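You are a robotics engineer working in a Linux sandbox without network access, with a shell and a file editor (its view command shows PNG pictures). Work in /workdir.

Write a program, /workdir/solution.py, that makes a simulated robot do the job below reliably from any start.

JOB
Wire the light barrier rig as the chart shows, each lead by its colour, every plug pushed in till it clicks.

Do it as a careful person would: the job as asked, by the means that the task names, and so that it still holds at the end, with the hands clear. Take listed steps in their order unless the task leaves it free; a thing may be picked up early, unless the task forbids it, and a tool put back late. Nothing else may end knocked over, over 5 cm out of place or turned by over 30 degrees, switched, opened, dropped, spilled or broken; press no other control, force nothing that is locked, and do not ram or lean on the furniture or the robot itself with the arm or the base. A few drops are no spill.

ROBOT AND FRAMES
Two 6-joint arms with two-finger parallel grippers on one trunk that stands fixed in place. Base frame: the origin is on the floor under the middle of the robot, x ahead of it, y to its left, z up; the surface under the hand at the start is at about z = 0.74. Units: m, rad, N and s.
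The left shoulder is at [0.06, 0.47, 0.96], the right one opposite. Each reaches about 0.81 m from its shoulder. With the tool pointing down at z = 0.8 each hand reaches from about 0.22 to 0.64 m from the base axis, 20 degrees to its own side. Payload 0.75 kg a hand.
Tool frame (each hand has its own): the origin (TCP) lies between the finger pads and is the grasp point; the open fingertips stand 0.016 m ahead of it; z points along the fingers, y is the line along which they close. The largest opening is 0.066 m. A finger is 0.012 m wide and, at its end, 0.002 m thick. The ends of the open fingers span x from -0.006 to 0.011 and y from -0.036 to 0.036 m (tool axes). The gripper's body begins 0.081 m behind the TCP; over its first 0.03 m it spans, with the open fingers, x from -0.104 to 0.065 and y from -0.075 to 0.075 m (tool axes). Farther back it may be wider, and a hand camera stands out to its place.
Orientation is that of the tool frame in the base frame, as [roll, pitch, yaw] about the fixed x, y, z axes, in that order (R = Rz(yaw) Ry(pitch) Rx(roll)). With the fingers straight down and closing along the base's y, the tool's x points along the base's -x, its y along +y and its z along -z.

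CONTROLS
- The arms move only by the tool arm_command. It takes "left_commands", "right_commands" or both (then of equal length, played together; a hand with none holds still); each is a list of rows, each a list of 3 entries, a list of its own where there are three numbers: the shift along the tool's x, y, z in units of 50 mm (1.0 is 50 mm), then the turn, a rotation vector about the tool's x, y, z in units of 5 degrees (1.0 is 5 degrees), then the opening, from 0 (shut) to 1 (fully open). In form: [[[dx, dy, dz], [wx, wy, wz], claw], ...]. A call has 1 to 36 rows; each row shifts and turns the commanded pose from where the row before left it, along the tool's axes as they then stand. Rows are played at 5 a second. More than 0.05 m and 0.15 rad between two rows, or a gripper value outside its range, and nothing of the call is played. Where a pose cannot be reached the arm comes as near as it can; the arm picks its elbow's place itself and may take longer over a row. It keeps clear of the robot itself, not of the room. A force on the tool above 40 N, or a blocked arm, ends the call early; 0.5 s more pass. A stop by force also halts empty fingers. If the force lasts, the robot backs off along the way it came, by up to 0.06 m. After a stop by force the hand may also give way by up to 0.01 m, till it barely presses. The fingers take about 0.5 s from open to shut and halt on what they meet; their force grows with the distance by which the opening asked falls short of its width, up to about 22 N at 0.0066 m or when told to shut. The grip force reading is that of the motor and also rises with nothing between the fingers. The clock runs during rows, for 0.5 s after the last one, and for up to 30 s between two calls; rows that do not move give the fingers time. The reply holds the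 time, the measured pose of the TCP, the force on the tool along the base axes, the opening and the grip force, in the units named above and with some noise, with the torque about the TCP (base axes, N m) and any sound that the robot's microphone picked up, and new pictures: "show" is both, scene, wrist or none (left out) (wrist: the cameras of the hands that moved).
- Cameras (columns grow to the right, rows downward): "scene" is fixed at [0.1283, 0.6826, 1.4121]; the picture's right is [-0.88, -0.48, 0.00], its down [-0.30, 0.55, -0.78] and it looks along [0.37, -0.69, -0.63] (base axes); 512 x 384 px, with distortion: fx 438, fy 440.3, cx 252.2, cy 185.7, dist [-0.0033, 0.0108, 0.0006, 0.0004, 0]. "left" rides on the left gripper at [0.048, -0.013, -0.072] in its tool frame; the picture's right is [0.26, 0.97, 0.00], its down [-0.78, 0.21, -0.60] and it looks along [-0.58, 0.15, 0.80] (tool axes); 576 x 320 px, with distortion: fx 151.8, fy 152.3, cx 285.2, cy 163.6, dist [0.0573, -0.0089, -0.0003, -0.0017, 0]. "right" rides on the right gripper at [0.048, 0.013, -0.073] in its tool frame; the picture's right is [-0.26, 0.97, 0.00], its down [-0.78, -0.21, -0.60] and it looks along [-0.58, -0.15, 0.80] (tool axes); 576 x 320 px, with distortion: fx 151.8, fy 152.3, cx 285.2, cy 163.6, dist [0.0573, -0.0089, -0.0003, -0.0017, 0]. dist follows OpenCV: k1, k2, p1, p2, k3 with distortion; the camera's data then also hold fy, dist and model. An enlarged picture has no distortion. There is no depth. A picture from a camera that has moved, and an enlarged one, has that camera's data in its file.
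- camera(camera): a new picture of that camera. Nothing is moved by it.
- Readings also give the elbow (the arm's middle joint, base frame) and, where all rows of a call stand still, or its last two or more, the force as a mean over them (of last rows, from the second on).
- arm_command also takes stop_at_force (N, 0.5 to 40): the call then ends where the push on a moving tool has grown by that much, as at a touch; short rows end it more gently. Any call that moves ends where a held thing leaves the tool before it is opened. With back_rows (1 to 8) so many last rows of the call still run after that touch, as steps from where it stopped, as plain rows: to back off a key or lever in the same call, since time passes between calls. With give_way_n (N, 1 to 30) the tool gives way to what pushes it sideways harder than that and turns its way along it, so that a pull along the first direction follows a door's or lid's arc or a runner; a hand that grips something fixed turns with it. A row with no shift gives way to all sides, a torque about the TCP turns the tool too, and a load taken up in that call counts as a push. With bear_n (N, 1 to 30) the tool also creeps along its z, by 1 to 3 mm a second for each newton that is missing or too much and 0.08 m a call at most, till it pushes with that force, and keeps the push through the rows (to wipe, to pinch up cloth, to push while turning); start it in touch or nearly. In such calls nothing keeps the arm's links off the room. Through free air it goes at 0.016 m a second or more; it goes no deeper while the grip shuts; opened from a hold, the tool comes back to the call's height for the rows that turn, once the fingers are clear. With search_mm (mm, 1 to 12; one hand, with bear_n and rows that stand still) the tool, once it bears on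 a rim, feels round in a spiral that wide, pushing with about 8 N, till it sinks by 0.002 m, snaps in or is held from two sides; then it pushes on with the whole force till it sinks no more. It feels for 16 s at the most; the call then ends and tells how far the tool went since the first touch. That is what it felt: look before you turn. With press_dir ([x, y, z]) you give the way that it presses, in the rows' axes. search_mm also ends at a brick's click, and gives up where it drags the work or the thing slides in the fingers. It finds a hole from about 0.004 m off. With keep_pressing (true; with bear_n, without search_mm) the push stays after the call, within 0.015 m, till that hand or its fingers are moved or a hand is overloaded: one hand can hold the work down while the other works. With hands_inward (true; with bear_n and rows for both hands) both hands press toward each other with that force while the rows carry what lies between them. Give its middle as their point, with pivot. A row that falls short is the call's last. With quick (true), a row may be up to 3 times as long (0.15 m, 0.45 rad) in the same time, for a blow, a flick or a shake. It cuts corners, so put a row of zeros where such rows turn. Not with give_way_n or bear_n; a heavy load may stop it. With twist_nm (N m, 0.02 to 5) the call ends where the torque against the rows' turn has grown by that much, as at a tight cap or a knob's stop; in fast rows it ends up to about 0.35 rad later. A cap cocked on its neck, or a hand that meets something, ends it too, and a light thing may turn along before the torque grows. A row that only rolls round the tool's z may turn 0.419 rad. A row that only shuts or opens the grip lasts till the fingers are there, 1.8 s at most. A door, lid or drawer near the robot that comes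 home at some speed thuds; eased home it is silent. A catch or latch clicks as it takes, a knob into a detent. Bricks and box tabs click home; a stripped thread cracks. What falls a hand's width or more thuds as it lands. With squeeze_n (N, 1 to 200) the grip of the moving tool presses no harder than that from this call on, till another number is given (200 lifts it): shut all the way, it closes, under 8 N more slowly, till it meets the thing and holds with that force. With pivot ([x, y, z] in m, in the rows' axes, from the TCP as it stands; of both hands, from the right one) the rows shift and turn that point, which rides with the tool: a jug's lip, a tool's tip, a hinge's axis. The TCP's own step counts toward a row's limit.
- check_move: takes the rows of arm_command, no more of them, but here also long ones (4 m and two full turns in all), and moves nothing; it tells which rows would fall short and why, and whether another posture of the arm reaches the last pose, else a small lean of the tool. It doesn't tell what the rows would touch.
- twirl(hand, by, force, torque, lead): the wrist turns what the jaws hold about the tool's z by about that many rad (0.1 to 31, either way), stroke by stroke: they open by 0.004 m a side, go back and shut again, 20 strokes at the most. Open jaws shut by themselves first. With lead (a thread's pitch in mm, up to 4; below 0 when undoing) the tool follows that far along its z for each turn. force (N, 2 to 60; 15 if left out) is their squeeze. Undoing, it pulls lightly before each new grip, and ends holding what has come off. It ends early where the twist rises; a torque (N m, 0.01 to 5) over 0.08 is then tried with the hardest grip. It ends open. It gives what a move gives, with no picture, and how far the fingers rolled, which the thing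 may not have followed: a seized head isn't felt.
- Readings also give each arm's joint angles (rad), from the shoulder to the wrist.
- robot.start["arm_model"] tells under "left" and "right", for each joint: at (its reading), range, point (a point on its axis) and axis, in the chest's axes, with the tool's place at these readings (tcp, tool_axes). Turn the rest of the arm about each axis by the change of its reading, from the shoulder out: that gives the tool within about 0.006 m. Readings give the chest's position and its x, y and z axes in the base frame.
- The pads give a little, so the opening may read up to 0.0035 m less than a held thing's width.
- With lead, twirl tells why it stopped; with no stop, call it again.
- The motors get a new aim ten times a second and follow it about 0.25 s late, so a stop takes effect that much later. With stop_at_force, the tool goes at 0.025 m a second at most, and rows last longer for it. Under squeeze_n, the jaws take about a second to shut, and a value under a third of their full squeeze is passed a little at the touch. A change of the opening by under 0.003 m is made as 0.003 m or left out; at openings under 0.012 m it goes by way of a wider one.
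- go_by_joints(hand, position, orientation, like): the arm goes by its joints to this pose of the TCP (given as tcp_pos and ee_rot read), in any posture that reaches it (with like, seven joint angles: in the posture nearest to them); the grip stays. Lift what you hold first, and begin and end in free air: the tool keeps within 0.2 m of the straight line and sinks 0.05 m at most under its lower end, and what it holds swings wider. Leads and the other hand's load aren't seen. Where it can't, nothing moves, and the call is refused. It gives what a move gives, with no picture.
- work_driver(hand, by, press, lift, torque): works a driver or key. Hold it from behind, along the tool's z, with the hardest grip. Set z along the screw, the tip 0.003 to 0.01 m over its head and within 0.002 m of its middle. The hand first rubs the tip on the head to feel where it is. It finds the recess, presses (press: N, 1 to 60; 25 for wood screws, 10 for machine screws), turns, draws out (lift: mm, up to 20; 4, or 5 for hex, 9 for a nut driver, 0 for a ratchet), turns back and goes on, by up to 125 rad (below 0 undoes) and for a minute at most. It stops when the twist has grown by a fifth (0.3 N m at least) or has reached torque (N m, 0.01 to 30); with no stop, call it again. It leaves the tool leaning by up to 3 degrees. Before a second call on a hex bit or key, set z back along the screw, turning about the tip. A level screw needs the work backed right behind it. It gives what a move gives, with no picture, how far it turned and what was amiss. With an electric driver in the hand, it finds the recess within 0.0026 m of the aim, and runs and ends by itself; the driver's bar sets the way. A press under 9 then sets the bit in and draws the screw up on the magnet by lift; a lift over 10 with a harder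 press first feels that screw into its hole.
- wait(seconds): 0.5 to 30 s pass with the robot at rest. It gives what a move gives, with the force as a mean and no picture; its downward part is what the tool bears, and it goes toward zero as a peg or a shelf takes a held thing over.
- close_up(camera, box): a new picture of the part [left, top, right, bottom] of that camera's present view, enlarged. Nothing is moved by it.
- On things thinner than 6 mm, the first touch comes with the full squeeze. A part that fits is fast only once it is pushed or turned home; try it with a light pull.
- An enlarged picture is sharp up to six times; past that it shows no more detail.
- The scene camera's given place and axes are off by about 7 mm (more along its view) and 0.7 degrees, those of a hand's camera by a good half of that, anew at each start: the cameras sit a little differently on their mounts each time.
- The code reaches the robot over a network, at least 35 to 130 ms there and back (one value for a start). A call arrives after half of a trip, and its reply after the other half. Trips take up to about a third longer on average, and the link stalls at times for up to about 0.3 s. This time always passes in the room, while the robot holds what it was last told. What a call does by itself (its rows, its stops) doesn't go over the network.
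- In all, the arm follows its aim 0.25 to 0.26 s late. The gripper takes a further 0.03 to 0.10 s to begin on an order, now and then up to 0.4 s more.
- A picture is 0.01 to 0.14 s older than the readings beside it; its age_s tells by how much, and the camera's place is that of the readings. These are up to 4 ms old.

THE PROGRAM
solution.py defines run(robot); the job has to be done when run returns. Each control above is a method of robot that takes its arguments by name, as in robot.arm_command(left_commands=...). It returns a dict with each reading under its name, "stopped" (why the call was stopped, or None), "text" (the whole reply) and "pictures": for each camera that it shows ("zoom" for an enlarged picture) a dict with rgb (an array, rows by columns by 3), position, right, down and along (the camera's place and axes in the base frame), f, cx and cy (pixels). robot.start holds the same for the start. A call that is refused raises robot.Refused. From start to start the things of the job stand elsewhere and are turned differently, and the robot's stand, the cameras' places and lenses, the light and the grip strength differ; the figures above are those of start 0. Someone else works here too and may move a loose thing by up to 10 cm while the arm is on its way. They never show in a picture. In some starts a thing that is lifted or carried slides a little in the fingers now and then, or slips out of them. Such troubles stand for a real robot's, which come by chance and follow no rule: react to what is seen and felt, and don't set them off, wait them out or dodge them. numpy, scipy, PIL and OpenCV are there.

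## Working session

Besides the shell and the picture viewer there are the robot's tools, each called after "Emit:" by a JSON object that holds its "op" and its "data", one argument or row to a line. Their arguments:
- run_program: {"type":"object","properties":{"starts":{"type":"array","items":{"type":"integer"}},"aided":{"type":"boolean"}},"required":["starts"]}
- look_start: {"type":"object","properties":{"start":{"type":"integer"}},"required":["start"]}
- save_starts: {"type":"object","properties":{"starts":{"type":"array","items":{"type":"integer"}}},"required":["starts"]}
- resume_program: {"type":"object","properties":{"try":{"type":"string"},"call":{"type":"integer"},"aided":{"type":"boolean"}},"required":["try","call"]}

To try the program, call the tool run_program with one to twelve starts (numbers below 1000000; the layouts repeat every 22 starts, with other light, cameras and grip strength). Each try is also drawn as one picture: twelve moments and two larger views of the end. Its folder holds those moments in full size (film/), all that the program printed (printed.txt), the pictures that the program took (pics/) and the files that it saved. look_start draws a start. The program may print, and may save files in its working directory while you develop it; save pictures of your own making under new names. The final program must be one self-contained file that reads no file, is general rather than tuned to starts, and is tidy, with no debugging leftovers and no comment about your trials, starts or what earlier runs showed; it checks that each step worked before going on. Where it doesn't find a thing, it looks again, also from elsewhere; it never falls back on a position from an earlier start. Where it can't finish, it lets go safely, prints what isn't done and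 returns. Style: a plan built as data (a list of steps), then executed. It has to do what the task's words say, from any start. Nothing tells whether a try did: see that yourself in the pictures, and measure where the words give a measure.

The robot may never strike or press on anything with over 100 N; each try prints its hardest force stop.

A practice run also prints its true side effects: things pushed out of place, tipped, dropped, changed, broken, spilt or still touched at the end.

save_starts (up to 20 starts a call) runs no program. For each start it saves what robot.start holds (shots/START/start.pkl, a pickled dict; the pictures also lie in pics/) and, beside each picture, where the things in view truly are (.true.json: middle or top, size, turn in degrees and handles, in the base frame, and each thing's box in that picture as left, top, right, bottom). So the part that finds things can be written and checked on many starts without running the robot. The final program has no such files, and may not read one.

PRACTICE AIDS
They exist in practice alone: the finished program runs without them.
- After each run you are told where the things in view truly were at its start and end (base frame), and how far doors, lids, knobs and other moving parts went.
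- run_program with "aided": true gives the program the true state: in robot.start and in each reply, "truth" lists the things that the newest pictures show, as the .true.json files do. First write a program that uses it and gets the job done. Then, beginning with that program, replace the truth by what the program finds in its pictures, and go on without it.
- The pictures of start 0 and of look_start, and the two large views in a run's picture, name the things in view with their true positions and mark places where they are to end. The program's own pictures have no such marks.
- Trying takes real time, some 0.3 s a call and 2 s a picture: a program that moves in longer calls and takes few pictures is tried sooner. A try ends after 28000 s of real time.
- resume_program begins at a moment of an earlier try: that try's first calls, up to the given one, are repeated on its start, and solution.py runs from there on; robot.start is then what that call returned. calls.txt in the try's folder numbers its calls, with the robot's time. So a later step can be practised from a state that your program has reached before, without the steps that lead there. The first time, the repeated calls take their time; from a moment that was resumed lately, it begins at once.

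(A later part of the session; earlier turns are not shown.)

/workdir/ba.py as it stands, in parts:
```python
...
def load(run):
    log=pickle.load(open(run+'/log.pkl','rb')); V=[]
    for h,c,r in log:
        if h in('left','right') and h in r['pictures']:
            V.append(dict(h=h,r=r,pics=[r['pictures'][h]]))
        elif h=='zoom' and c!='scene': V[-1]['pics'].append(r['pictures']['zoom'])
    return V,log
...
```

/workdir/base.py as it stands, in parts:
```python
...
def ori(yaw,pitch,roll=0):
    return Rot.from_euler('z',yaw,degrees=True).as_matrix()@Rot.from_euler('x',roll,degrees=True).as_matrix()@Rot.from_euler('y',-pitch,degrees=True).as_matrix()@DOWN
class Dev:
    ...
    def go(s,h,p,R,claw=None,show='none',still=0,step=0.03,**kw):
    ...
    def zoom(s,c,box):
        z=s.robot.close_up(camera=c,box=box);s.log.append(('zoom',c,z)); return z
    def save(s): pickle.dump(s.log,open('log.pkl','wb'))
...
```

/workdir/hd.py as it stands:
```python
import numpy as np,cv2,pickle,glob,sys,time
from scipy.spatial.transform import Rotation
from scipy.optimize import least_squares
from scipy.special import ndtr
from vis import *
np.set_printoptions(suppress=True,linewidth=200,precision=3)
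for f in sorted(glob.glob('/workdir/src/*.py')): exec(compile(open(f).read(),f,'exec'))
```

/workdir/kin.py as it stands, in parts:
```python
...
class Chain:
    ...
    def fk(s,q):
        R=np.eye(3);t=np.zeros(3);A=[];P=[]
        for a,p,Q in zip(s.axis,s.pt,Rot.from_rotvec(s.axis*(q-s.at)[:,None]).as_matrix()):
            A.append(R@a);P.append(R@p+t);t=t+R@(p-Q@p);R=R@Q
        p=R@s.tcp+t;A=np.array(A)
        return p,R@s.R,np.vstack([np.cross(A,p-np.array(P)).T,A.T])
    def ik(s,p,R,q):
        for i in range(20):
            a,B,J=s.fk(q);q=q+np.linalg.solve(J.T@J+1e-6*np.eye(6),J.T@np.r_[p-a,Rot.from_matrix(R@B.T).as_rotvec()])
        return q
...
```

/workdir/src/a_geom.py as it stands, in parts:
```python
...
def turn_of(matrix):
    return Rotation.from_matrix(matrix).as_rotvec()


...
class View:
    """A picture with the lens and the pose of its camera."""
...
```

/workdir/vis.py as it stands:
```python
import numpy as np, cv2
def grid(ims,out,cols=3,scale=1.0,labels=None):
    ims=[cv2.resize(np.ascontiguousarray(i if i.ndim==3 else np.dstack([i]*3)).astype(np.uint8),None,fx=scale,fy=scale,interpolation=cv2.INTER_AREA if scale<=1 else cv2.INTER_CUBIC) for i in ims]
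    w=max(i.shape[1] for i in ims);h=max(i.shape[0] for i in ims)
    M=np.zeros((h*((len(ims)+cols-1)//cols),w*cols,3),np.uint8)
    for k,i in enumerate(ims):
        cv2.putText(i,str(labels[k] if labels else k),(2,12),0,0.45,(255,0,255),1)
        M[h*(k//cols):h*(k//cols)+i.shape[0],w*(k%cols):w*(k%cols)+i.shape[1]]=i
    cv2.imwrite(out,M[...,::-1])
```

View /workdir/v/a.png

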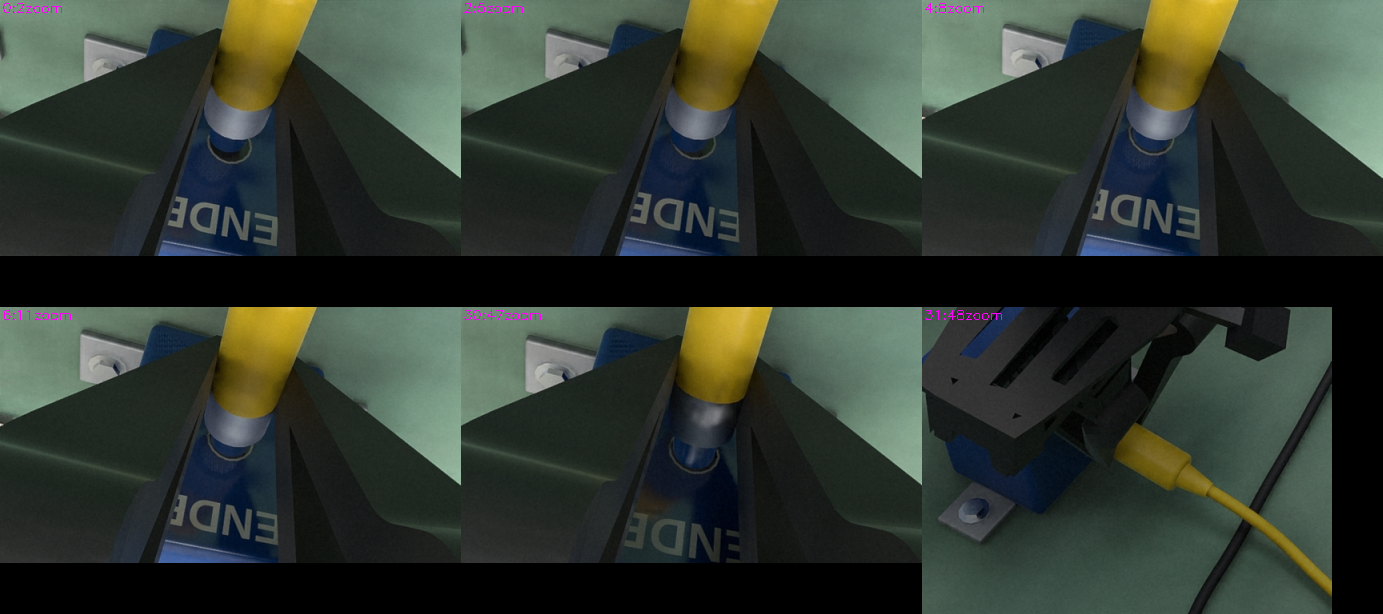

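```bash
cd /workdir; cat > t7.py <<'E'
from hd import *
from kin import Chain
log=pickle.load(open(sys.argv[1]+'/log.pkl','rb'));st=pickle.load(open('shots/0/start.pkl','rb'))
H='left';C=Chain(st,H);last=None
for h,c,r in log:
        if h!=H: continue
        q=np.array(r[h+'_joint angles'])[C.k];Rm=Rotation.from_euler('xyz',r[h+'_ee_rot']).as_matrix()
        qc=C.ik(*c,q);J=C.fk(q)[2]
        print(' '.join('%5.1f'%x for x in np.array(r[h+'_tcp_pos'])*1e3),'|',' '.join('%3.0f'%x for x in (qc-q)*1e3),'|',' '.join('%5.2f'%x for x in -J[:3].T@r[h+'_contact_force']),r['chest position'],r['chest axes'][0])
print(J)
E
python t7.py runs/015_start0
```

```text
538.8 325.2 786.0 |  -6  23  -5 -21  -3   7 |  0.02 -1.18 -4.62 -0.15 -2.51 -0.00 [0.0, -0.0, 0.9601] [1.0, 0.0, 0.0]
541.1 325.0 786.1 |  -6  22  -2 -21  -6   5 | -0.19 -0.71 -4.15 -0.18 -2.34 -0.00 [0.0, -0.0, 0.9601] [1.0, 0.0, 0.0]
543.1 326.2 786.0 |  -3  22  -3 -21  -8   4 |  0.01 -1.25 -4.92 -0.17 -2.70 -0.00 [-0.0001, -0.0, 0.9601] [1.0, 0.0, 0.0001]
543.8 326.3 786.0 |  -4  23  -5 -23 -11   5 |  0.12 -0.83 -5.56 -0.15 -3.21 -0.00 [-0.0001, -0.0, 0.9601] [1.0, 0.0, 0.0001]
544.6 326.0 786.1 |  -6  24  -6 -24 -14   3 | -0.28 -0.25 -5.78 -0.25 -3.49 -0.00 [-0.0002, -0.0, 0.9601] [1.0, 0.0, 0.0002]
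545.1 326.0 785.8 |  -7  26  -8 -22 -17   2 | -0.41 -0.45 -6.62 -0.31 -3.97 -0.00 [-0.0003, -0.0, 0.9601] [1.0, 0.0, 0.0003]
545.6 326.0 784.3 |  -7  24  -9 -24 -21  -3 | -0.21 -0.72 -7.39 -0.29 -4.41 -0.00 [-0.0003, -0.0, 0.9601] [1.0, 0.0, 0.0004]
546.0 325.9 783.3 |  -9  25 -14 -24 -21  -2 | -0.60 -0.75 -7.83 -0.40 -4.68 -0.00 [-0.0003, -0.0, 0.9601] [1.0, 0.0, 0.0004]
546.4 326.0 782.3 | -10  25 -17 -23 -22  -2 |  0.29 -0.96 -8.66 -0.21 -5.19 -0.00 [-0.0004, -0.0, 0.9601] [1.0, 0.0, 0.0004]
547.0 326.1 781.7 | -11  25 -17 -24 -28  -1 | -0.75 -0.74 -8.95 -0.47 -5.43 -0.00 [-0.0004, -0.0, 0.9601] [1.0, 0.0, 0.0005]
547.5 326.2 780.8 | -11  25 -22 -25 -26  -1 | -0.84 -0.31 -9.12 -0.49 -5.66 -0.00 [-0.0005, -0.0, 0.9601] [1.0, 0.0, 0.0006]
548.1 326.0 780.3 | -12  23 -22 -25 -32  -1 | -0.57 -0.35 -10.41 -0.46 -6.52 -0.00 [-0.0006, 0.0, 0.9601] [1.0, 0.0, 0.0007]
548.9 326.0 779.5 | -11  23 -25 -27 -33  -2 | -0.66 -0.79 -10.64 -0.49 -6.57 -0.00 [-0.0006, 0.0, 0.9601] [1.0, 0.0, 0.0006]
550.0 325.8 779.0 | -12  24 -26 -26 -35  -2 | -0.59 -1.17 -11.09 -0.49 -6.79 -0.00 [-0.0006, 0.0, 0.9601] [1.0, 0.0, 0.0006]
552.4 326.1 778.0 | -12  20 -25 -28 -37  -2 | -0.68 -1.85 -11.23 -0.51 -6.73 -0.00 [-0.0005, 0.0, 0.9601] [1.0, 0.0, 0.0006]
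552.6 326.3 778.0 | -13  23 -30 -27 -39  -3 | -0.39  2.26  2.48 -0.01  1.00  0.00 [-0.0002, -0.0001, 0.9601] [1.0, 0.0, 0.0003]
[[-0.144 -0.174 -0.36  -0.048 -0.181 -0.   ]
 [-0.492  0.056  0.116 -0.122  0.075  0.   ]
 [-0.    -0.513 -0.277 -0.011 -0.038 -0.   ]
 [ 0.     0.307  0.307 -0.755  0.368 -0.21 ]
 [ 0.     0.952  0.952  0.243  0.926 -0.007]
 [-1.     0.     0.     0.609  0.086  0.978]]
```

```bash
cd /workdir; cat > t8.py <<'E'
from hd import *
from kin import Chain
ims=[np.full((400,400,3),255,np.uint8) for j in range(3)]
for f in sorted(glob.glob('runs/01[12]*/log.pkl')):
  for H in ('left','right'):
    D=[]
    log=pickle.load(open(f,'rb'));st=log[0][2]
    C=Chain(st,H);last=None
    for h,c,r in log:
        if h!=H: continue
        q=np.array(r[h+'_joint angles'])[C.k]
        p,R,J=C.fk(q);qc=C.ik(*c,q);Jw=J[:3]+np.cross(J[3:].T,-0.2*R[:,2]).T
        D.append(np.r_[(qc-q),-Jw.T@r[h+'_contact_force']])
    D=np.array(D)[1:-1]
    if len(D)<5: continue
    for j in range(3):
        for d in D: cv2.circle(ims[j],(int(200+d[j]*6000),int(200-d[6+j]*40)),2,(255,0,0) if H=='left' else (0,0,255),-1)
    print(f,H,[np.linalg.lstsq(np.c_[D[:,j],D[:,4 if j else 3],np.ones(len(D))],D[:,6+j],rcond=None)[0].round(1) for j in range(3)])
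grid(ims,'v/a.png',3)
E
python t8.py
```

```text
runs/011_start0/log.pkl left [array([66.8, 14.3,  0.1]), array([177.3, -91.7,   0.6]), array([281.5, 260.9,  -0.4])]
runs/011_start0/log.pkl right [array([58.3, 23.7,  0.3]), array([195.1, -59.8,   0.3]), array([ 97. , -62.1,  -0.6])]
runs/011_start1/log.pkl left [array([49.7, 18.6,  0.1]), array([188.2, -80.4,   0.4]), array([218.8, 148.2,  -0.6])]
runs/011_start1/log.pkl right [array([39.1,  3.8,  0. ]), array([183.8, -71.5,   0.2]), array([217.9,  92.8,  -0.2])]
runs/011_start4/log.pkl left [array([36.8,  9.5,  0.1]), array([171.9, -52.1,  -0.3]), array([225.1, 214.4,  -0. ])]
runs/011_start4/log.pkl right [array([15.5, 21.6, -0. ]), array([180.1, -80.6,   0.5]), array([175.6,  52.2,  -0.1])]
runs/012_start0/log.pkl left [array([-2.5,  1.5, -0.1]), array([187. , -55. ,   0.5]), array([204. ,  -1.6,  -1.7])]
```

```bash
cd /workdir; (cat base.py; sed -n '/^class Chain/,/^if __name__/p' kin.py | head -n -1; cat <<'E'
import sys
def run(robot):
    sys.stdout=open('out.txt','w',buffering=1)
    d=Dev(robot)
    h='left'
    R=ori(2,15);p=np.array([0.537,0.3307,0.7763]);d.cmd[h]=(p,R)
    C=Chain(START,h);K=np.array([70,220,300,70,135,10])
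    def tr(r): 
        t=[t for t in r['truth'] if t['name']=='yellow plug'][-1]; print('     ',t['centre'],t['tilt'],d.r['left_tcp_pos'],d.r['left_ee_rot'],d.r['left_moment']); return np.array(t['centre'])
    p=p+[.006,0,0];r=d.go(h,p,R,0.0);p0=np.array(r['left_tcp_pos'])
    J=C.fk(np.array(r[h+'_joint angles'])[C.k])[2];n=np.array([1,.03,0]);c=J@(J[:3].T@n/K);print(c*1e3)
    for F in list(range(2,26,2))+[15,5,0,-5,-10,-14,-18,-22,-26]:
        adv=(d.r['left_tcp_pos']-p0)@n
        print(F,end=' ')
        d.go(h,p+adv*n+c[:3]*F,Rot.from_rotvec(c[3:]*F).as_matrix()@R,0.0,still=0); tr(d.zoom(h,[200,130,350,213]))
        if d.r['stopped']: break
    d.save()
E
python -c "
import pickle;s=pickle.load(open('shots/0/start.pkl','rb'));print('START=',{k:s[k] for k in ('arm_model','chest position')})"
) > solution.py
```

```text
(no output)
```

Emit:
{"op": "resume_program", "data": {
  "try": "013_start0",
  "call": 40,
  "aided": true
}}

```text
start 0: the program ran to its end; ended at 42 s after 25 calls; force stops 1, the hardest at 40 N; side effects: yellow lead b is still touched; picture: runs/016_start0/film.png
truly, at the start (base frame, m): yellow lead middle [0.324, 0.308, 0.743]; yellow plug middle [0.316, 0.149, 0.747], turned 178.0 degrees; yellow plug middle [0.362, 0.153, 0.747], turned 16.0 degrees; orange lead middle [0.36, -0.143, 0.748]; orange plug middle [0.373, 0.012, 0.747], turned 164.0 degrees; orange plug middle [0.418, 0.004, 0.747], turned -7.0 degrees; black lead middle [0.468, 0.329, 0.743]; black plug middle [0.477, 0.169, 0.747], turned 180.0 degrees; black plug middle [0.522, 0.179, 0.747], turned -176.0 degrees; purple lead middle [0.415, -0.232, 0.743]; purple plug middle [0.32, -0.104, 0.747], turned -158.0 degrees; purple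 plug middle [0.36, -0.082, 0.747], turned 36.0 degrees
truly, at the end (base frame, m): yellow lead middle [0.347, 0.342, 0.749]; yellow plug middle [0.319, 0.16, 0.748], turned 178.0 degrees; yellow plug middle [0.545, 0.324, 0.776], turned 91.0 degrees; orange lead middle [0.36, -0.143, 0.748]; orange plug middle [0.373, 0.012, 0.747], turned 164.0 degrees; orange plug middle [0.418, 0.004, 0.747], turned -7.0 degrees; black lead middle [0.468, 0.329, 0.743]; black plug middle [0.477, 0.169, 0.747], turned 180.0 degrees; black plug middle [0.522, 0.179, 0.747], turned -176.0 degrees; purple lead middle [0.415, -0.232, 0.743]; purple plug middle [0.32, -0.104, 0.747], turned -158.0 degrees; purple plug middle [0.36, -0.082, 0.747], turned 36.0 degrees; wiring chart middle [0.739, 0.058, 0.873], turned -88.0 degrees
```

```bash
cd /workdir; cat runs/016_start0/out.txt | sed 's/left.*F \[/F [/' | cut -c1-150
```

```text
F [-14.6, 4.6, 3.2] open 0.0139 22.0 None []
[ 1.1429883   0.87210844  0.78461784 -0.60363066 -3.19327538  1.66952942]
2 F [-16.3, 3.9, 2.6] open 0.0139 22.3 None []
      [0.536, 0.323, 0.775] 91 [0.5433, 0.3262, 0.7858] [-3.123, 0.267, -3.098] [-0.09, -0.32, -0.04]
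4 F [-13.5, 2.4, 2.8] open 0.0139 22.1 None []
      [0.537, 0.323, 0.775] 91 [0.5437, 0.3262, 0.7858] [-3.122, 0.265, -3.099] [0.17, 0.35, 0.0]
6 F [-20.0, 4.7, 2.9] open 0.0139 22.2 None []
      [0.538, 0.323, 0.775] 91 [0.5451, 0.3262, 0.786] [-3.123, 0.265, -3.098] [-0.09, -0.26, -0.04]
8 F [-17.2, 2.4, 2.5] open 0.0139 22.0 None []
      [0.539, 0.323, 0.775] 91 [0.5462, 0.3263, 0.786] [-3.124, 0.264, -3.101] [0.13, 0.2, -0.09]
10 F [-21.3, 3.7, 2.3] open 0.0139 22.1 None []
      [0.539, 0.323, 0.775] 91 [0.5464, 0.3263, 0.786] [-3.124, 0.264, -3.101] [-0.09, 0.21, 0.05]
12 F [-20.7, 2.2, 1.4] open 0.0139 21.7 None []
      [0.54, 0.323, 0.775] 91 [0.5469, 0.3262, 0.7861] [-3.122, 0.264, -3.1] [0.17, 0.34, -0.06]
14 F [-27.5, 5.5, 2.5] open 0.0139 21.6 None []
      [0.54, 0.323, 0.775] 91 [0.5472, 0.3261, 0.7861] [-3.121, 0.264, -3.096] [-0.15, 0.1, 0.06]
16 F [-25.9, 3.3, 4.4] open 0.0139 22.0 None []
      [0.541, 0.323, 0.775] 91 [0.5474, 0.3263, 0.7859] [-3.124, 0.264, -3.098] [-0.03, 0.51, 0.07]
18 F [-30.7, 3.3, 4.0] open 0.0139 22.2 None []
      [0.541, 0.323, 0.775] 91 [0.5478, 0.3264, 0.7859] [-3.124, 0.264, -3.105] [0.11, 0.37, -0.06]
20 F [-23.2, 0.9, 3.0] open 0.0139 22.0 None []
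      [0.542, 0.323, 0.775] 91 [0.5491, 0.3264, 0.7861] [-3.121, 0.265, -3.093] [0.01, 0.6, 0.12]
22 F [-29.2, 2.5, 1.8] open 0.0139 22.1 None ['heard: snap']
      [0.545, 0.324, 0.776] 89 [0.5528, 0.3273, 0.7866] [-3.121, 0.27, -3.103] [0.19, 0.45, -0.08]
24 F [6.1, -2.4, 2.5] open 0.0139 22.0 stopped in row 1 (left hand): the force on the tool passed its limit at 40 N (the readings are from after the s
      [0.545, 0.324, 0.776] 90 [0.554, 0.3276, 0.7866] [-3.12, 0.265, -3.105] [-0.11, -0.1, -0.01]
```

```bash
cd /workdir; python t7.py runs/016_start0 | head -13; python - <<'E'
s=open('solution.py').read()
s=s.replace("list(range(2,26,2))+[15,5,0,-5,-10,-14,-18,-22,-26]","[4,8,10,12,12,12,12,12,14,14,14,14,14,16,16,16,16,16,18,18,18,18,20,20,10,0,-10,-20,-26,-30,-34,-38,-42,-46]")
s=s.replace("d.r['left_ee_rot'],d.r['left_moment']","d.r['chest position'][0],d.r['chest axes'][0][2],d.r.get('heard')")
open('solution.py','w').write(s)
E
```

```text
542.6 326.0 785.9 |  -3  24  -6 -21  -4   6 |  0.13 -1.05 -4.98 -0.14 -2.78 -0.00 [0.0, -0.0, 0.9601] [1.0, 0.0, 0.0]
543.3 326.2 785.8 |  -7  20  -3 -26 -12  11 | -0.46 -1.59 -5.68 -0.29 -3.06 -0.00 [-0.0001, -0.0, 0.9601] [1.0, 0.0, 0.0001]
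543.7 326.2 785.8 | -12  18  -7 -29 -15  12 | -0.78 -0.96 -4.42 -0.33 -2.44 -0.00 [0.0, -0.0, 0.9601] [1.0, 0.0, 0.0]
545.1 326.2 786.0 | -16  15  -3 -33 -21  14 | -0.61 -2.09 -7.02 -0.37 -3.77 -0.00 [-0.0001, -0.0, 0.9601] [1.0, 0.0, 0.0001]
546.2 326.3 786.0 | -20  13  -7 -33 -25  16 | -1.30 -1.72 -5.83 -0.49 -3.12 -0.00 [-0.0001, -0.0, 0.9601] [1.0, 0.0, 0.0001]
546.4 326.3 786.0 | -25  14 -14 -33 -25  14 | -1.26 -2.56 -7.53 -0.54 -3.95 -0.00 [-0.0001, -0.0, 0.9601] [1.0, 0.0, 0.0002]
546.9 326.2 786.1 | -29  13 -13 -36 -29  14 | -1.91 -2.83 -7.37 -0.69 -3.77 -0.00 [-0.0002, -0.0, 0.9601] [1.0, 0.0, 0.0002]
547.2 326.1 786.1 | -34  13 -19 -39 -30  13 | -1.29 -3.57 -9.92 -0.62 -5.18 -0.00 [-0.0002, -0.0, 0.9601] [1.0, 0.0, 0.0003]
547.4 326.3 785.9 | -38  11 -20 -34 -33  11 | -2.11 -2.22 -8.53 -0.77 -4.63 -0.00 [-0.0003, -0.0, 0.9601] [1.0, 0.0, 0.0003]
547.8 326.4 785.9 | -41  10 -24 -37 -35  19 | -2.78 -3.22 -10.39 -0.99 -5.50 -0.00 [-0.0003, -0.0, 0.9601] [1.0, 0.0, 0.0003]
549.1 326.4 786.1 | -45   8 -26 -39 -37   8 | -2.89 -2.35 -7.65 -0.92 -4.04 -0.00 [-0.0004, -0.0, 0.9601] [1.0, 0.0, 0.0004]
552.8 327.3 786.6 | -48   6 -23 -42 -36  24 | -2.96 -4.02 -10.30 -1.01 -5.28 -0.00 [-0.0003, -0.0, 0.9601] [1.0, 0.0, 0.0003]
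554.0 327.6 786.6 | -50   9 -34 -46 -41  28 | -0.32  2.42  3.19  0.03  1.39  0.00 [-0.0002, -0.0, 0.9601] [1.0, 0.0, 0.0002]
```

Emit:
{"op": "resume_program", "data": {
  "try": "013_start0",
  "call": 40,
  "aided": true
}}

```text
start 0: the program ran to its end; ended at 60 s after 69 calls; force stops 0; side effects: yellow lead b is still touched; picture: runs/017_start0/film.png
truly, at the start (base frame, m): yellow lead middle [0.324, 0.308, 0.743]; yellow plug middle [0.316, 0.149, 0.747], turned 178.0 degrees; yellow plug middle [0.362, 0.153, 0.747], turned 16.0 degrees; orange lead middle [0.36, -0.143, 0.748]; orange plug middle [0.373, 0.012, 0.747], turned 164.0 degrees; orange plug middle [0.418, 0.004, 0.747], turned -7.0 degrees; black lead middle [0.468, 0.329, 0.743]; black plug middle [0.477, 0.169, 0.747], turned 180.0 degrees; black plug middle [0.522, 0.179, 0.747], turned -176.0 degrees; purple lead middle [0.415, -0.232, 0.743]; purple plug middle [0.32, -0.104, 0.747], turned -158.0 degrees; purple plug middle [0.36, -0.082, 0.747], turned 36.0 degrees
truly, at the end (base frame, m): yellow lead middle [0.299, 0.33, 0.743]; yellow plug middle [0.319, 0.16, 0.748], turned 127.0 degrees; yellow plug middle [0.462, 0.288, 0.748], turned 99.0 degrees; orange lead middle [0.36, -0.143, 0.748]; orange plug middle [0.373, 0.012, 0.747], turned 164.0 degrees; orange plug middle [0.418, 0.004, 0.747], turned -7.0 degrees; black lead middle [0.42, 0.309, 0.743]; black plug middle [0.476, 0.167, 0.747], turned -160.0 degrees; black plug middle [0.504, 0.17, 0.748], turned 57.0 degrees; purple lead middle [0.415, -0.232, 0.743]; purple plug middle [0.32, -0.104, 0.747], turned -158.0 degrees; purple plug middle [0.36, -0.082, 0.747], turned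 36.0 degrees; wiring chart middle [0.739, 0.058, 0.873], turned -88.0 degrees
```

```bash
cd /workdir; cat runs/017_start0/out.txt | sed 's/left.*F \[/F [/' | cut -c1-110 | paste - -
```

```text
F [-14.6, 4.6, 3.2] open 0.0139 22.0 None []	[ 1.1429883   0.87210844  0.78461784 -0.60363066 -3.19327538  1.66952942]
4 F [-9.0, 0.9, 2.3] open 0.0139 22.3 None []	      [0.537, 0.323, 0.775] 92 [0.5437, 0.3262, 0.7859] 0.0 0.0 None
8 F [-19.7, 4.4, 1.2] open 0.0139 22.3 None []	      [0.538, 0.323, 0.775] 92 [0.5449, 0.3263, 0.7861] -0.0001 0.0001 None
10 F [-22.7, 3.6, 0.9] open 0.0139 21.7 None []	      [0.539, 0.323, 0.775] 91 [0.5461, 0.3264, 0.786] -0.0001 0.0001 None
12 F [-27.4, 4.9, 3.1] open 0.0139 22.0 None []	      [0.54, 0.323, 0.775] 91 [0.5471, 0.3263, 0.7856] -0.0002 0.0003 None
12 F [-27.5, 4.5, 2.9] open 0.0139 21.7 None []	      [0.54, 0.323, 0.775] 91 [0.5472, 0.3263, 0.7856] -0.0002 0.0003 None
12 F [-27.5, 4.6, 2.0] open 0.0139 22.1 None []	      [0.54, 0.323, 0.775] 91 [0.5473, 0.3263, 0.7857] -0.0002 0.0003 None
12 F [-27.1, 3.7, 2.6] open 0.0139 22.4 None []	      [0.54, 0.323, 0.775] 91 [0.5473, 0.3263, 0.7857] -0.0002 0.0003 None
12 F [-26.1, 4.2, 3.5] open 0.0139 22.1 None []	      [0.54, 0.323, 0.775] 91 [0.5474, 0.3263, 0.7857] -0.0003 0.0003 None
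14 F [-29.6, 4.2, 3.9] open 0.0139 21.8 None []	      [0.54, 0.323, 0.775] 91 [0.5475, 0.3263, 0.7857] -0.0003 0.0003 None
14 F [-24.1, 2.8, 2.7] open 0.0139 22.6 None []	      [0.54, 0.323, 0.775] 91 [0.5477, 0.3263, 0.786] -0.0003 0.0003 None
14 F [-29.7, 5.2, 4.0] open 0.0139 21.3 None []	      [0.541, 0.323, 0.775] 91 [0.5478, 0.3263, 0.786] -0.0003 0.0003 None
14 F [-29.4, 3.8, 3.6] open 0.0139 22.1 None []	      [0.541, 0.323, 0.775] 91 [0.5479, 0.3263, 0.786] -0.0003 0.0004 None
14 F [-29.1, 3.5, 3.3] open 0.0139 22.3 None []	      [0.541, 0.323, 0.775] 91 [0.548, 0.3263, 0.786] -0.0003 0.0004 None
16 F [-25.4, 2.5, 3.2] open 0.0139 21.5 None []	      [0.541, 0.323, 0.775] 91 [0.5482, 0.3263, 0.7859] -0.0003 0.0004 None
16 F [-25.7, 2.5, 4.6] open 0.0139 21.8 None []	      [0.541, 0.323, 0.775] 91 [0.5484, 0.3265, 0.7859] -0.0004 0.0004 None
16 F [-25.5, 1.3, 3.7] open 0.0139 21.4 None []	      [0.541, 0.323, 0.775] 91 [0.5485, 0.3265, 0.7859] -0.0004 0.0004 None
16 F [-24.5, 1.5, 3.8] open 0.0139 21.8 None []	      [0.541, 0.323, 0.775] 91 [0.5485, 0.3265, 0.7859] -0.0004 0.0005 None
16 F [-25.3, 2.3, 4.8] open 0.0139 22.1 None []	      [0.541, 0.323, 0.775] 91 [0.5486, 0.3265, 0.7858] -0.0004 0.0005 None
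18 F [-36.2, 5.3, 4.4] open 0.0139 22.5 None []	      [0.541, 0.323, 0.775] 91 [0.5488, 0.3266, 0.7859] -0.0004 0.0004 None
18 F [-25.0, 3.0, 0.8] open 0.014 21.7 None ['heard: snap']	      [0.545, 0.324, 0.776] 91 [0.5513, 0.3268, 0.786] -0.0001 0.0001 snap
18 F [-34.0, 6.1, 3.1] open 0.0139 21.9 None []	      [0.545, 0.324, 0.776] 91 [0.5528, 0.3269, 0.786] -0.0003 0.0004 None
18 F [-35.5, 5.4, 4.3] open 0.0139 21.8 None []	      [0.545, 0.324, 0.776] 91 [0.5529, 0.3269, 0.786] -0.0004 0.0005 None
20 F [-37.1, 5.1, 3.6] open 0.0139 22.6 None []	      [0.545, 0.324, 0.776] 90 [0.553, 0.3269, 0.7861] -0.0004 0.0005 None
20 F [-37.0, 5.1, 4.4] open 0.0139 22.2 None []	      [0.545, 0.324, 0.776] 90 [0.5531, 0.327, 0.7861] -0.0004 0.0005 None
10 F [-24.7, 5.2, 4.1] open 0.0139 21.8 None []	      [0.545, 0.324, 0.776] 90 [0.553, 0.3271, 0.7862] -0.0003 0.0004 None
0 F [-15.7, 5.5, 5.1] open 0.0139 21.6 None []	      [0.545, 0.324, 0.776] 90 [0.5528, 0.3271, 0.7863] -0.0001 0.0002 None
-10 F [-6.1, 5.0, 7.6] open 0.0139 22.3 None []	      [0.545, 0.324, 0.776] 90 [0.5527, 0.3271, 0.7864] 0.0 0.0001 None
-20 F [5.0, 4.5, 8.6] open 0.0139 21.9 None []	      [0.545, 0.324, 0.775] 93 [0.552, 0.3271, 0.7856] 0.0001 -0.0001 None
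-26 F [13.9, 3.6, 10.0] open 0.0139 22.1 None []	      [0.545, 0.323, 0.774] 95 [0.5515, 0.3269, 0.7849] 0.0001 -0.0001 None
-30 F [13.6, 4.6, 11.1] open 0.0139 22.3 None []	      [0.544, 0.323, 0.773] 97 [0.5507, 0.3268, 0.7842] 0.0001 -0.0001 None
-34 F [13.4, 7.3, 11.0] open 0.0142 22.4 None []	      [0.543, 0.323, 0.772] 99 [0.5494, 0.3268, 0.7834] 0.0002 -0.0002 None
-38 F [3.2, 3.8, 1.7] open 0.0144 22.5 None ['heard: pop']	      [0.518, 0.306, 0.753] 105 [0.5338, 0.3214, 0.7699] 0.0 0.0 pop
-42 F [14.7, -3.5, 3.5] open 0.0142 21.9 None []	      [0.494, 0.291, 0.748] 92 [0.5006, 0.2936, 0.7579] 0.0 0.0 None
-46 F [14.8, -1.6, 6.2] open 0.0142 21.8 None []	      [0.462, 0.288, 0.748] 92 [0.4683, 0.2907, 0.7579] 0.0 0.0 None
```

```bash
cd /workdir; cat > t9.py <<'E'
from hd import *
np.set_printoptions(precision=2)
for s in (23,25):
  log=pickle.load(open(f'runs/010_start{s}/log.pkl','rb'))
  for h,c,r in log[2:12]:
    if h=='left': last=r
    p=list(r['pictures'].values())[0];v=View(p);R=Rotation.from_euler('xyz',last['left_ee_rot']).as_matrix()
    print(h,R.T@(v.origin-last['left_tcp_pos'])*1e3,turn_of(R.T@v.axes)*1e3,list(p['position']),p['f'],p.get('fy'),p['cx'],p['cy'])
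for s in range(0,40,2):
    st=pickle.load(open(f'shots/{s}/start.pkl','rb'));p=st['pictures']['left'];print(s,st['chest position'],st['left_tcp_pos'],st['right_tcp_pos'],p['f'],p['cx'],p['cy'],p['dist'],st['pictures']['right']['f'])
E
python t9.py
```

```text
left [ 47.96 -12.46 -71.5 ] [-543.03 -420.79 1264.22] [np.float64(0.3185), np.float64(0.1655), np.float64(1.1121)] 151.8 152.3 285.2 163.6
zoom [ 47.96 -12.46 -71.5 ] [-543.03 -420.79 1264.22] [np.float64(0.3185), np.float64(0.1655), np.float64(1.1121)] 319.5 None 558.0 326.5
zoom [ 47.96 -12.46 -71.5 ] [-543.03 -420.79 1264.22] [np.float64(0.3185), np.float64(0.1655), np.float64(1.1121)] 319.7 None 0.1 326.6
zoom [ 47.96 -12.46 -71.5 ] [-543.03 -420.79 1264.22] [np.float64(0.3185), np.float64(0.1655), np.float64(1.1121)] 460.0 None 279.1 219.3
left [ 47.83 -12.4  -71.78] [-542.53 -419.51 1264.91] [np.float64(0.3185), np.float64(0.1652), np.float64(1.1126)] 151.8 152.3 285.2 163.6
zoom [ 47.83 -12.4  -71.78] [-542.57 -419.54 1264.9 ] [np.float64(0.3185), np.float64(0.1652), np.float64(1.1126)] 347.4 None 280.9 143.5
left [ 48.45 -12.71 -71.73] [-543.33 -419.26 1262.99] [np.float64(0.344), np.float64(0.1717), np.float64(1.0899)] 151.8 152.3 285.2 163.6
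zoom [ 48.45 -12.71 -71.73] [-543.59 -419.15 1262.71] [np.float64(0.344), np.float64(0.1717), np.float64(1.0899)] 319.5 None 558.0 326.5
zoom [ 48.45 -12.71 -71.73] [-543.72 -419.16 1262.64] [np.float64(0.344), np.float64(0.1717), np.float64(1.0899)] 319.7 None 0.1 326.6
left [ 48.53 -12.62 -71.83] [-545.03 -418.9  1262.71] [np.float64(0.2966), np.float64(0.1584), np.float64(0.9539)] 151.8 152.3 285.2 163.6
left [ 48.28 -12.36 -71.33] [-546.52 -419.46 1262.68] [np.float64(0.3188), np.float64(0.1662), np.float64(1.1134)] 151.8 152.3 285.2 163.6
zoom [ 48.28 -12.36 -71.33] [-546.45 -419.47 1262.68] [np.float64(0.3188), np.float64(0.1662), np.float64(1.1134)] 319.5 None 558.0 326.5
zoom [ 48.31 -12.36 -71.42] [-546.37 -419.47 1262.71] [np.float64(0.3188), np.float64(0.1662), np.float64(1.1135)] 319.7 None 0.1 326.6
zoom [ 48.31 -12.36 -71.42] [-546.37 -419.47 1262.71] [np.float64(0.3188), np.float64(0.1662), np.float64(1.1135)] 460.0 None 279.1 219.3
left [ 48.2  -12.67 -71.31] [-545.49 -418.43 1265.  ] [np.float64(0.3185), np.float64(0.1659), np.float64(1.1135)] 151.8 152.3 285.2 163.6
zoom [ 48.2  -12.67 -71.31] [-545.49 -418.43 1265.  ] [np.float64(0.3185), np.float64(0.1659), np.float64(1.1135)] 347.4 None 280.9 143.5
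left [ 48.62 -12.57 -71.47] [-547.24 -419.19 1264.31] [np.float64(0.3436), np.float64(0.1719), np.float64(1.0891)] 151.8 152.3 285.2 163.6
zoom [ 48.77 -12.5  -71.18] [-547.29 -419.26 1264.35] [np.float64(0.3435), np.float64(0.172), np.float64(1.0888)] 319.5 None 558.0 326.5
zoom [ 48.88 -12.53 -71.1 ] [-547.3  -419.25 1264.4 ] [np.float64(0.3434), np.float64(0.172), np.float64(1.0887)] 319.7 None 0.1 326.6
left [ 49.46 -12.34 -71.83] [-546.12 -418.51 1264.38] [np.float64(0.2975), np.float64(0.1588), np.float64(0.9545)] 151.8 152.3 285.2 163.6
0 [0.0, -0.0, 0.9601] [0.2605, 0.1259, 1.0936] [0.3372, -0.1031, 1.0049] 151.8 285.2 163.6 [ 0.06 -0.01 -0.   -0.    0.  ] 151.8
2 [0.0001, -0.0001, 0.9601] [0.2643, 0.1183, 1.0664] [0.2599, -0.1266, 1.0884] 151.8 285.2 163.6 [ 0.06 -0.01 -0.   -0.    0.  ] 151.8
4 [-0.0002, -0.0001, 0.9599] [0.3508, 0.0243, 0.9752] [0.3482, -0.2302, 0.9982] 151.8 285.2 163.6 [ 0.06 -0.01 -0.   -0.    0.  ] 151.8
6 [-0.0001, 0.0001, 0.96] [0.3272, 0.1327, 1.0428] [0.2617, -0.1223, 1.091] 151.8 285.2 163.6 [ 0.06 -0.01 -0.   -0.    0.  ] 151.8
8 [-0.0001, 0.0003, 0.96] [0.3651, 0.3252, 1.0323] [0.3481, -0.054, 1.0209] 151.8 285.2 163.6 [ 0.06 -0.01 -0.   -0.    0.  ] 151.8
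10 [-0.0, -0.0001, 0.96] [0.3314, 0.1215, 1.048] [0.265, -0.1154, 1.072] 151.8 285.2 163.6 [ 0.06 -0.01 -0.   -0.    0.  ] 151.8
12 [0.0003, -0.0001, 0.9599] [0.3135, 0.1627, 1.1013] [0.3475, -0.0576, 0.9967] 151.8 285.2 163.6 [ 0.06 -0.01 -0.   -0.    0.  ] 151.8
14 [0.0, 0.0, 0.96] [0.3712, 0.1904, 1.0103] [0.3296, -0.125, 1.0552] 151.8 285.2 163.6 [ 0.06 -0.01 -0.   -0.    0.  ] 151.8
16 [-0.0001, -0.0, 0.96] [0.2697, 0.104, 1.0705] [0.3361, -0.1053, 0.9985] 151.8 285.2 163.6 [ 0.06 -0.01 -0.   -0.    0.  ] 151.8
18 [0.0001, 0.0, 0.96] [0.2806, 0.0689, 1.0534] [0.3125, -0.1647, 1.0704] 151.8 285.2 163.6 [ 0.06 -0.01 -0.   -0.    0.  ] 151.8
20 [-0.0, 0.0001, 0.96] [0.4389, 0.2952, 1.0283] [0.3406, -0.0885, 0.9763] 151.8 285.2 163.6 [ 0.06 -0.01 -0.   -0.    0.  ] 151.8
22 [-0.0, -0.0, 0.96] [0.2672, 0.1111, 1.0674] [0.27, -0.1024, 1.0636] 151.8 285.2 163.6 [ 0.06 -0.01 -0.   -0.    0.  ] 151.8
24 [0.0, -0.0001, 0.9598] [0.3312, 0.1231, 1.0534] [0.2695, -0.1036, 1.0786] 151.8 285.2 163.6 [ 0.06 -0.01 -0.   -0.    0.  ] 151.8
26 [0.0, 0.0, 0.9601] [0.3473, 0.0564, 1.0165] [0.3541, -0.2214, 1.0645] 151.8 285.2 163.6 [ 0.06 -0.01 -0.   -0.    0.  ] 151.8
28 [0.0, 0.0001, 0.9598] [0.328, 0.1302, 1.0551] [0.3387, -0.0985, 1.0438] 151.8 285.2 163.6 [ 0.06 -0.01 -0.   -0.    0.  ] 151.8
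30 [-0.0, 0.0001, 0.96] [0.3949, 0.3382, 1.0133] [0.3415, -0.0861, 1.0114] 151.8 285.2 163.6 [ 0.06 -0.01 -0.   -0.    0.  ] 151.8
32 [-0.0001, -0.0002, 0.96] [0.3138, 0.1632, 1.106] [0.4126, -0.1962, 0.9764] 151.8 285.2 163.6 [ 0.06 -0.01 -0.   -0.    0.  ] 151.8
34 [-0.0001, 0.0001, 0.9602] [0.3137, 0.1629, 1.0929] [0.3312, -0.1191, 0.9971] 151.8 285.2 163.6 [ 0.06 -0.01 -0.   -0.    0.  ] 151.8
36 [0.0001, -0.0002, 0.9599] [0.3158, 0.1588, 1.0913] [0.3227, -0.1426, 1.0188] 151.8 285.2 163.6 [ 0.06 -0.01 -0.   -0.    0.  ] 151.8
38 [-0.0001, -0.0001, 0.9601] [0.2637, 0.1185, 1.0786] [0.2673, -0.1091, 1.0762] 151.8 285.2 163.6 [ 0.06 -0.01 -0.   -0.    0.  ] 151.8
```

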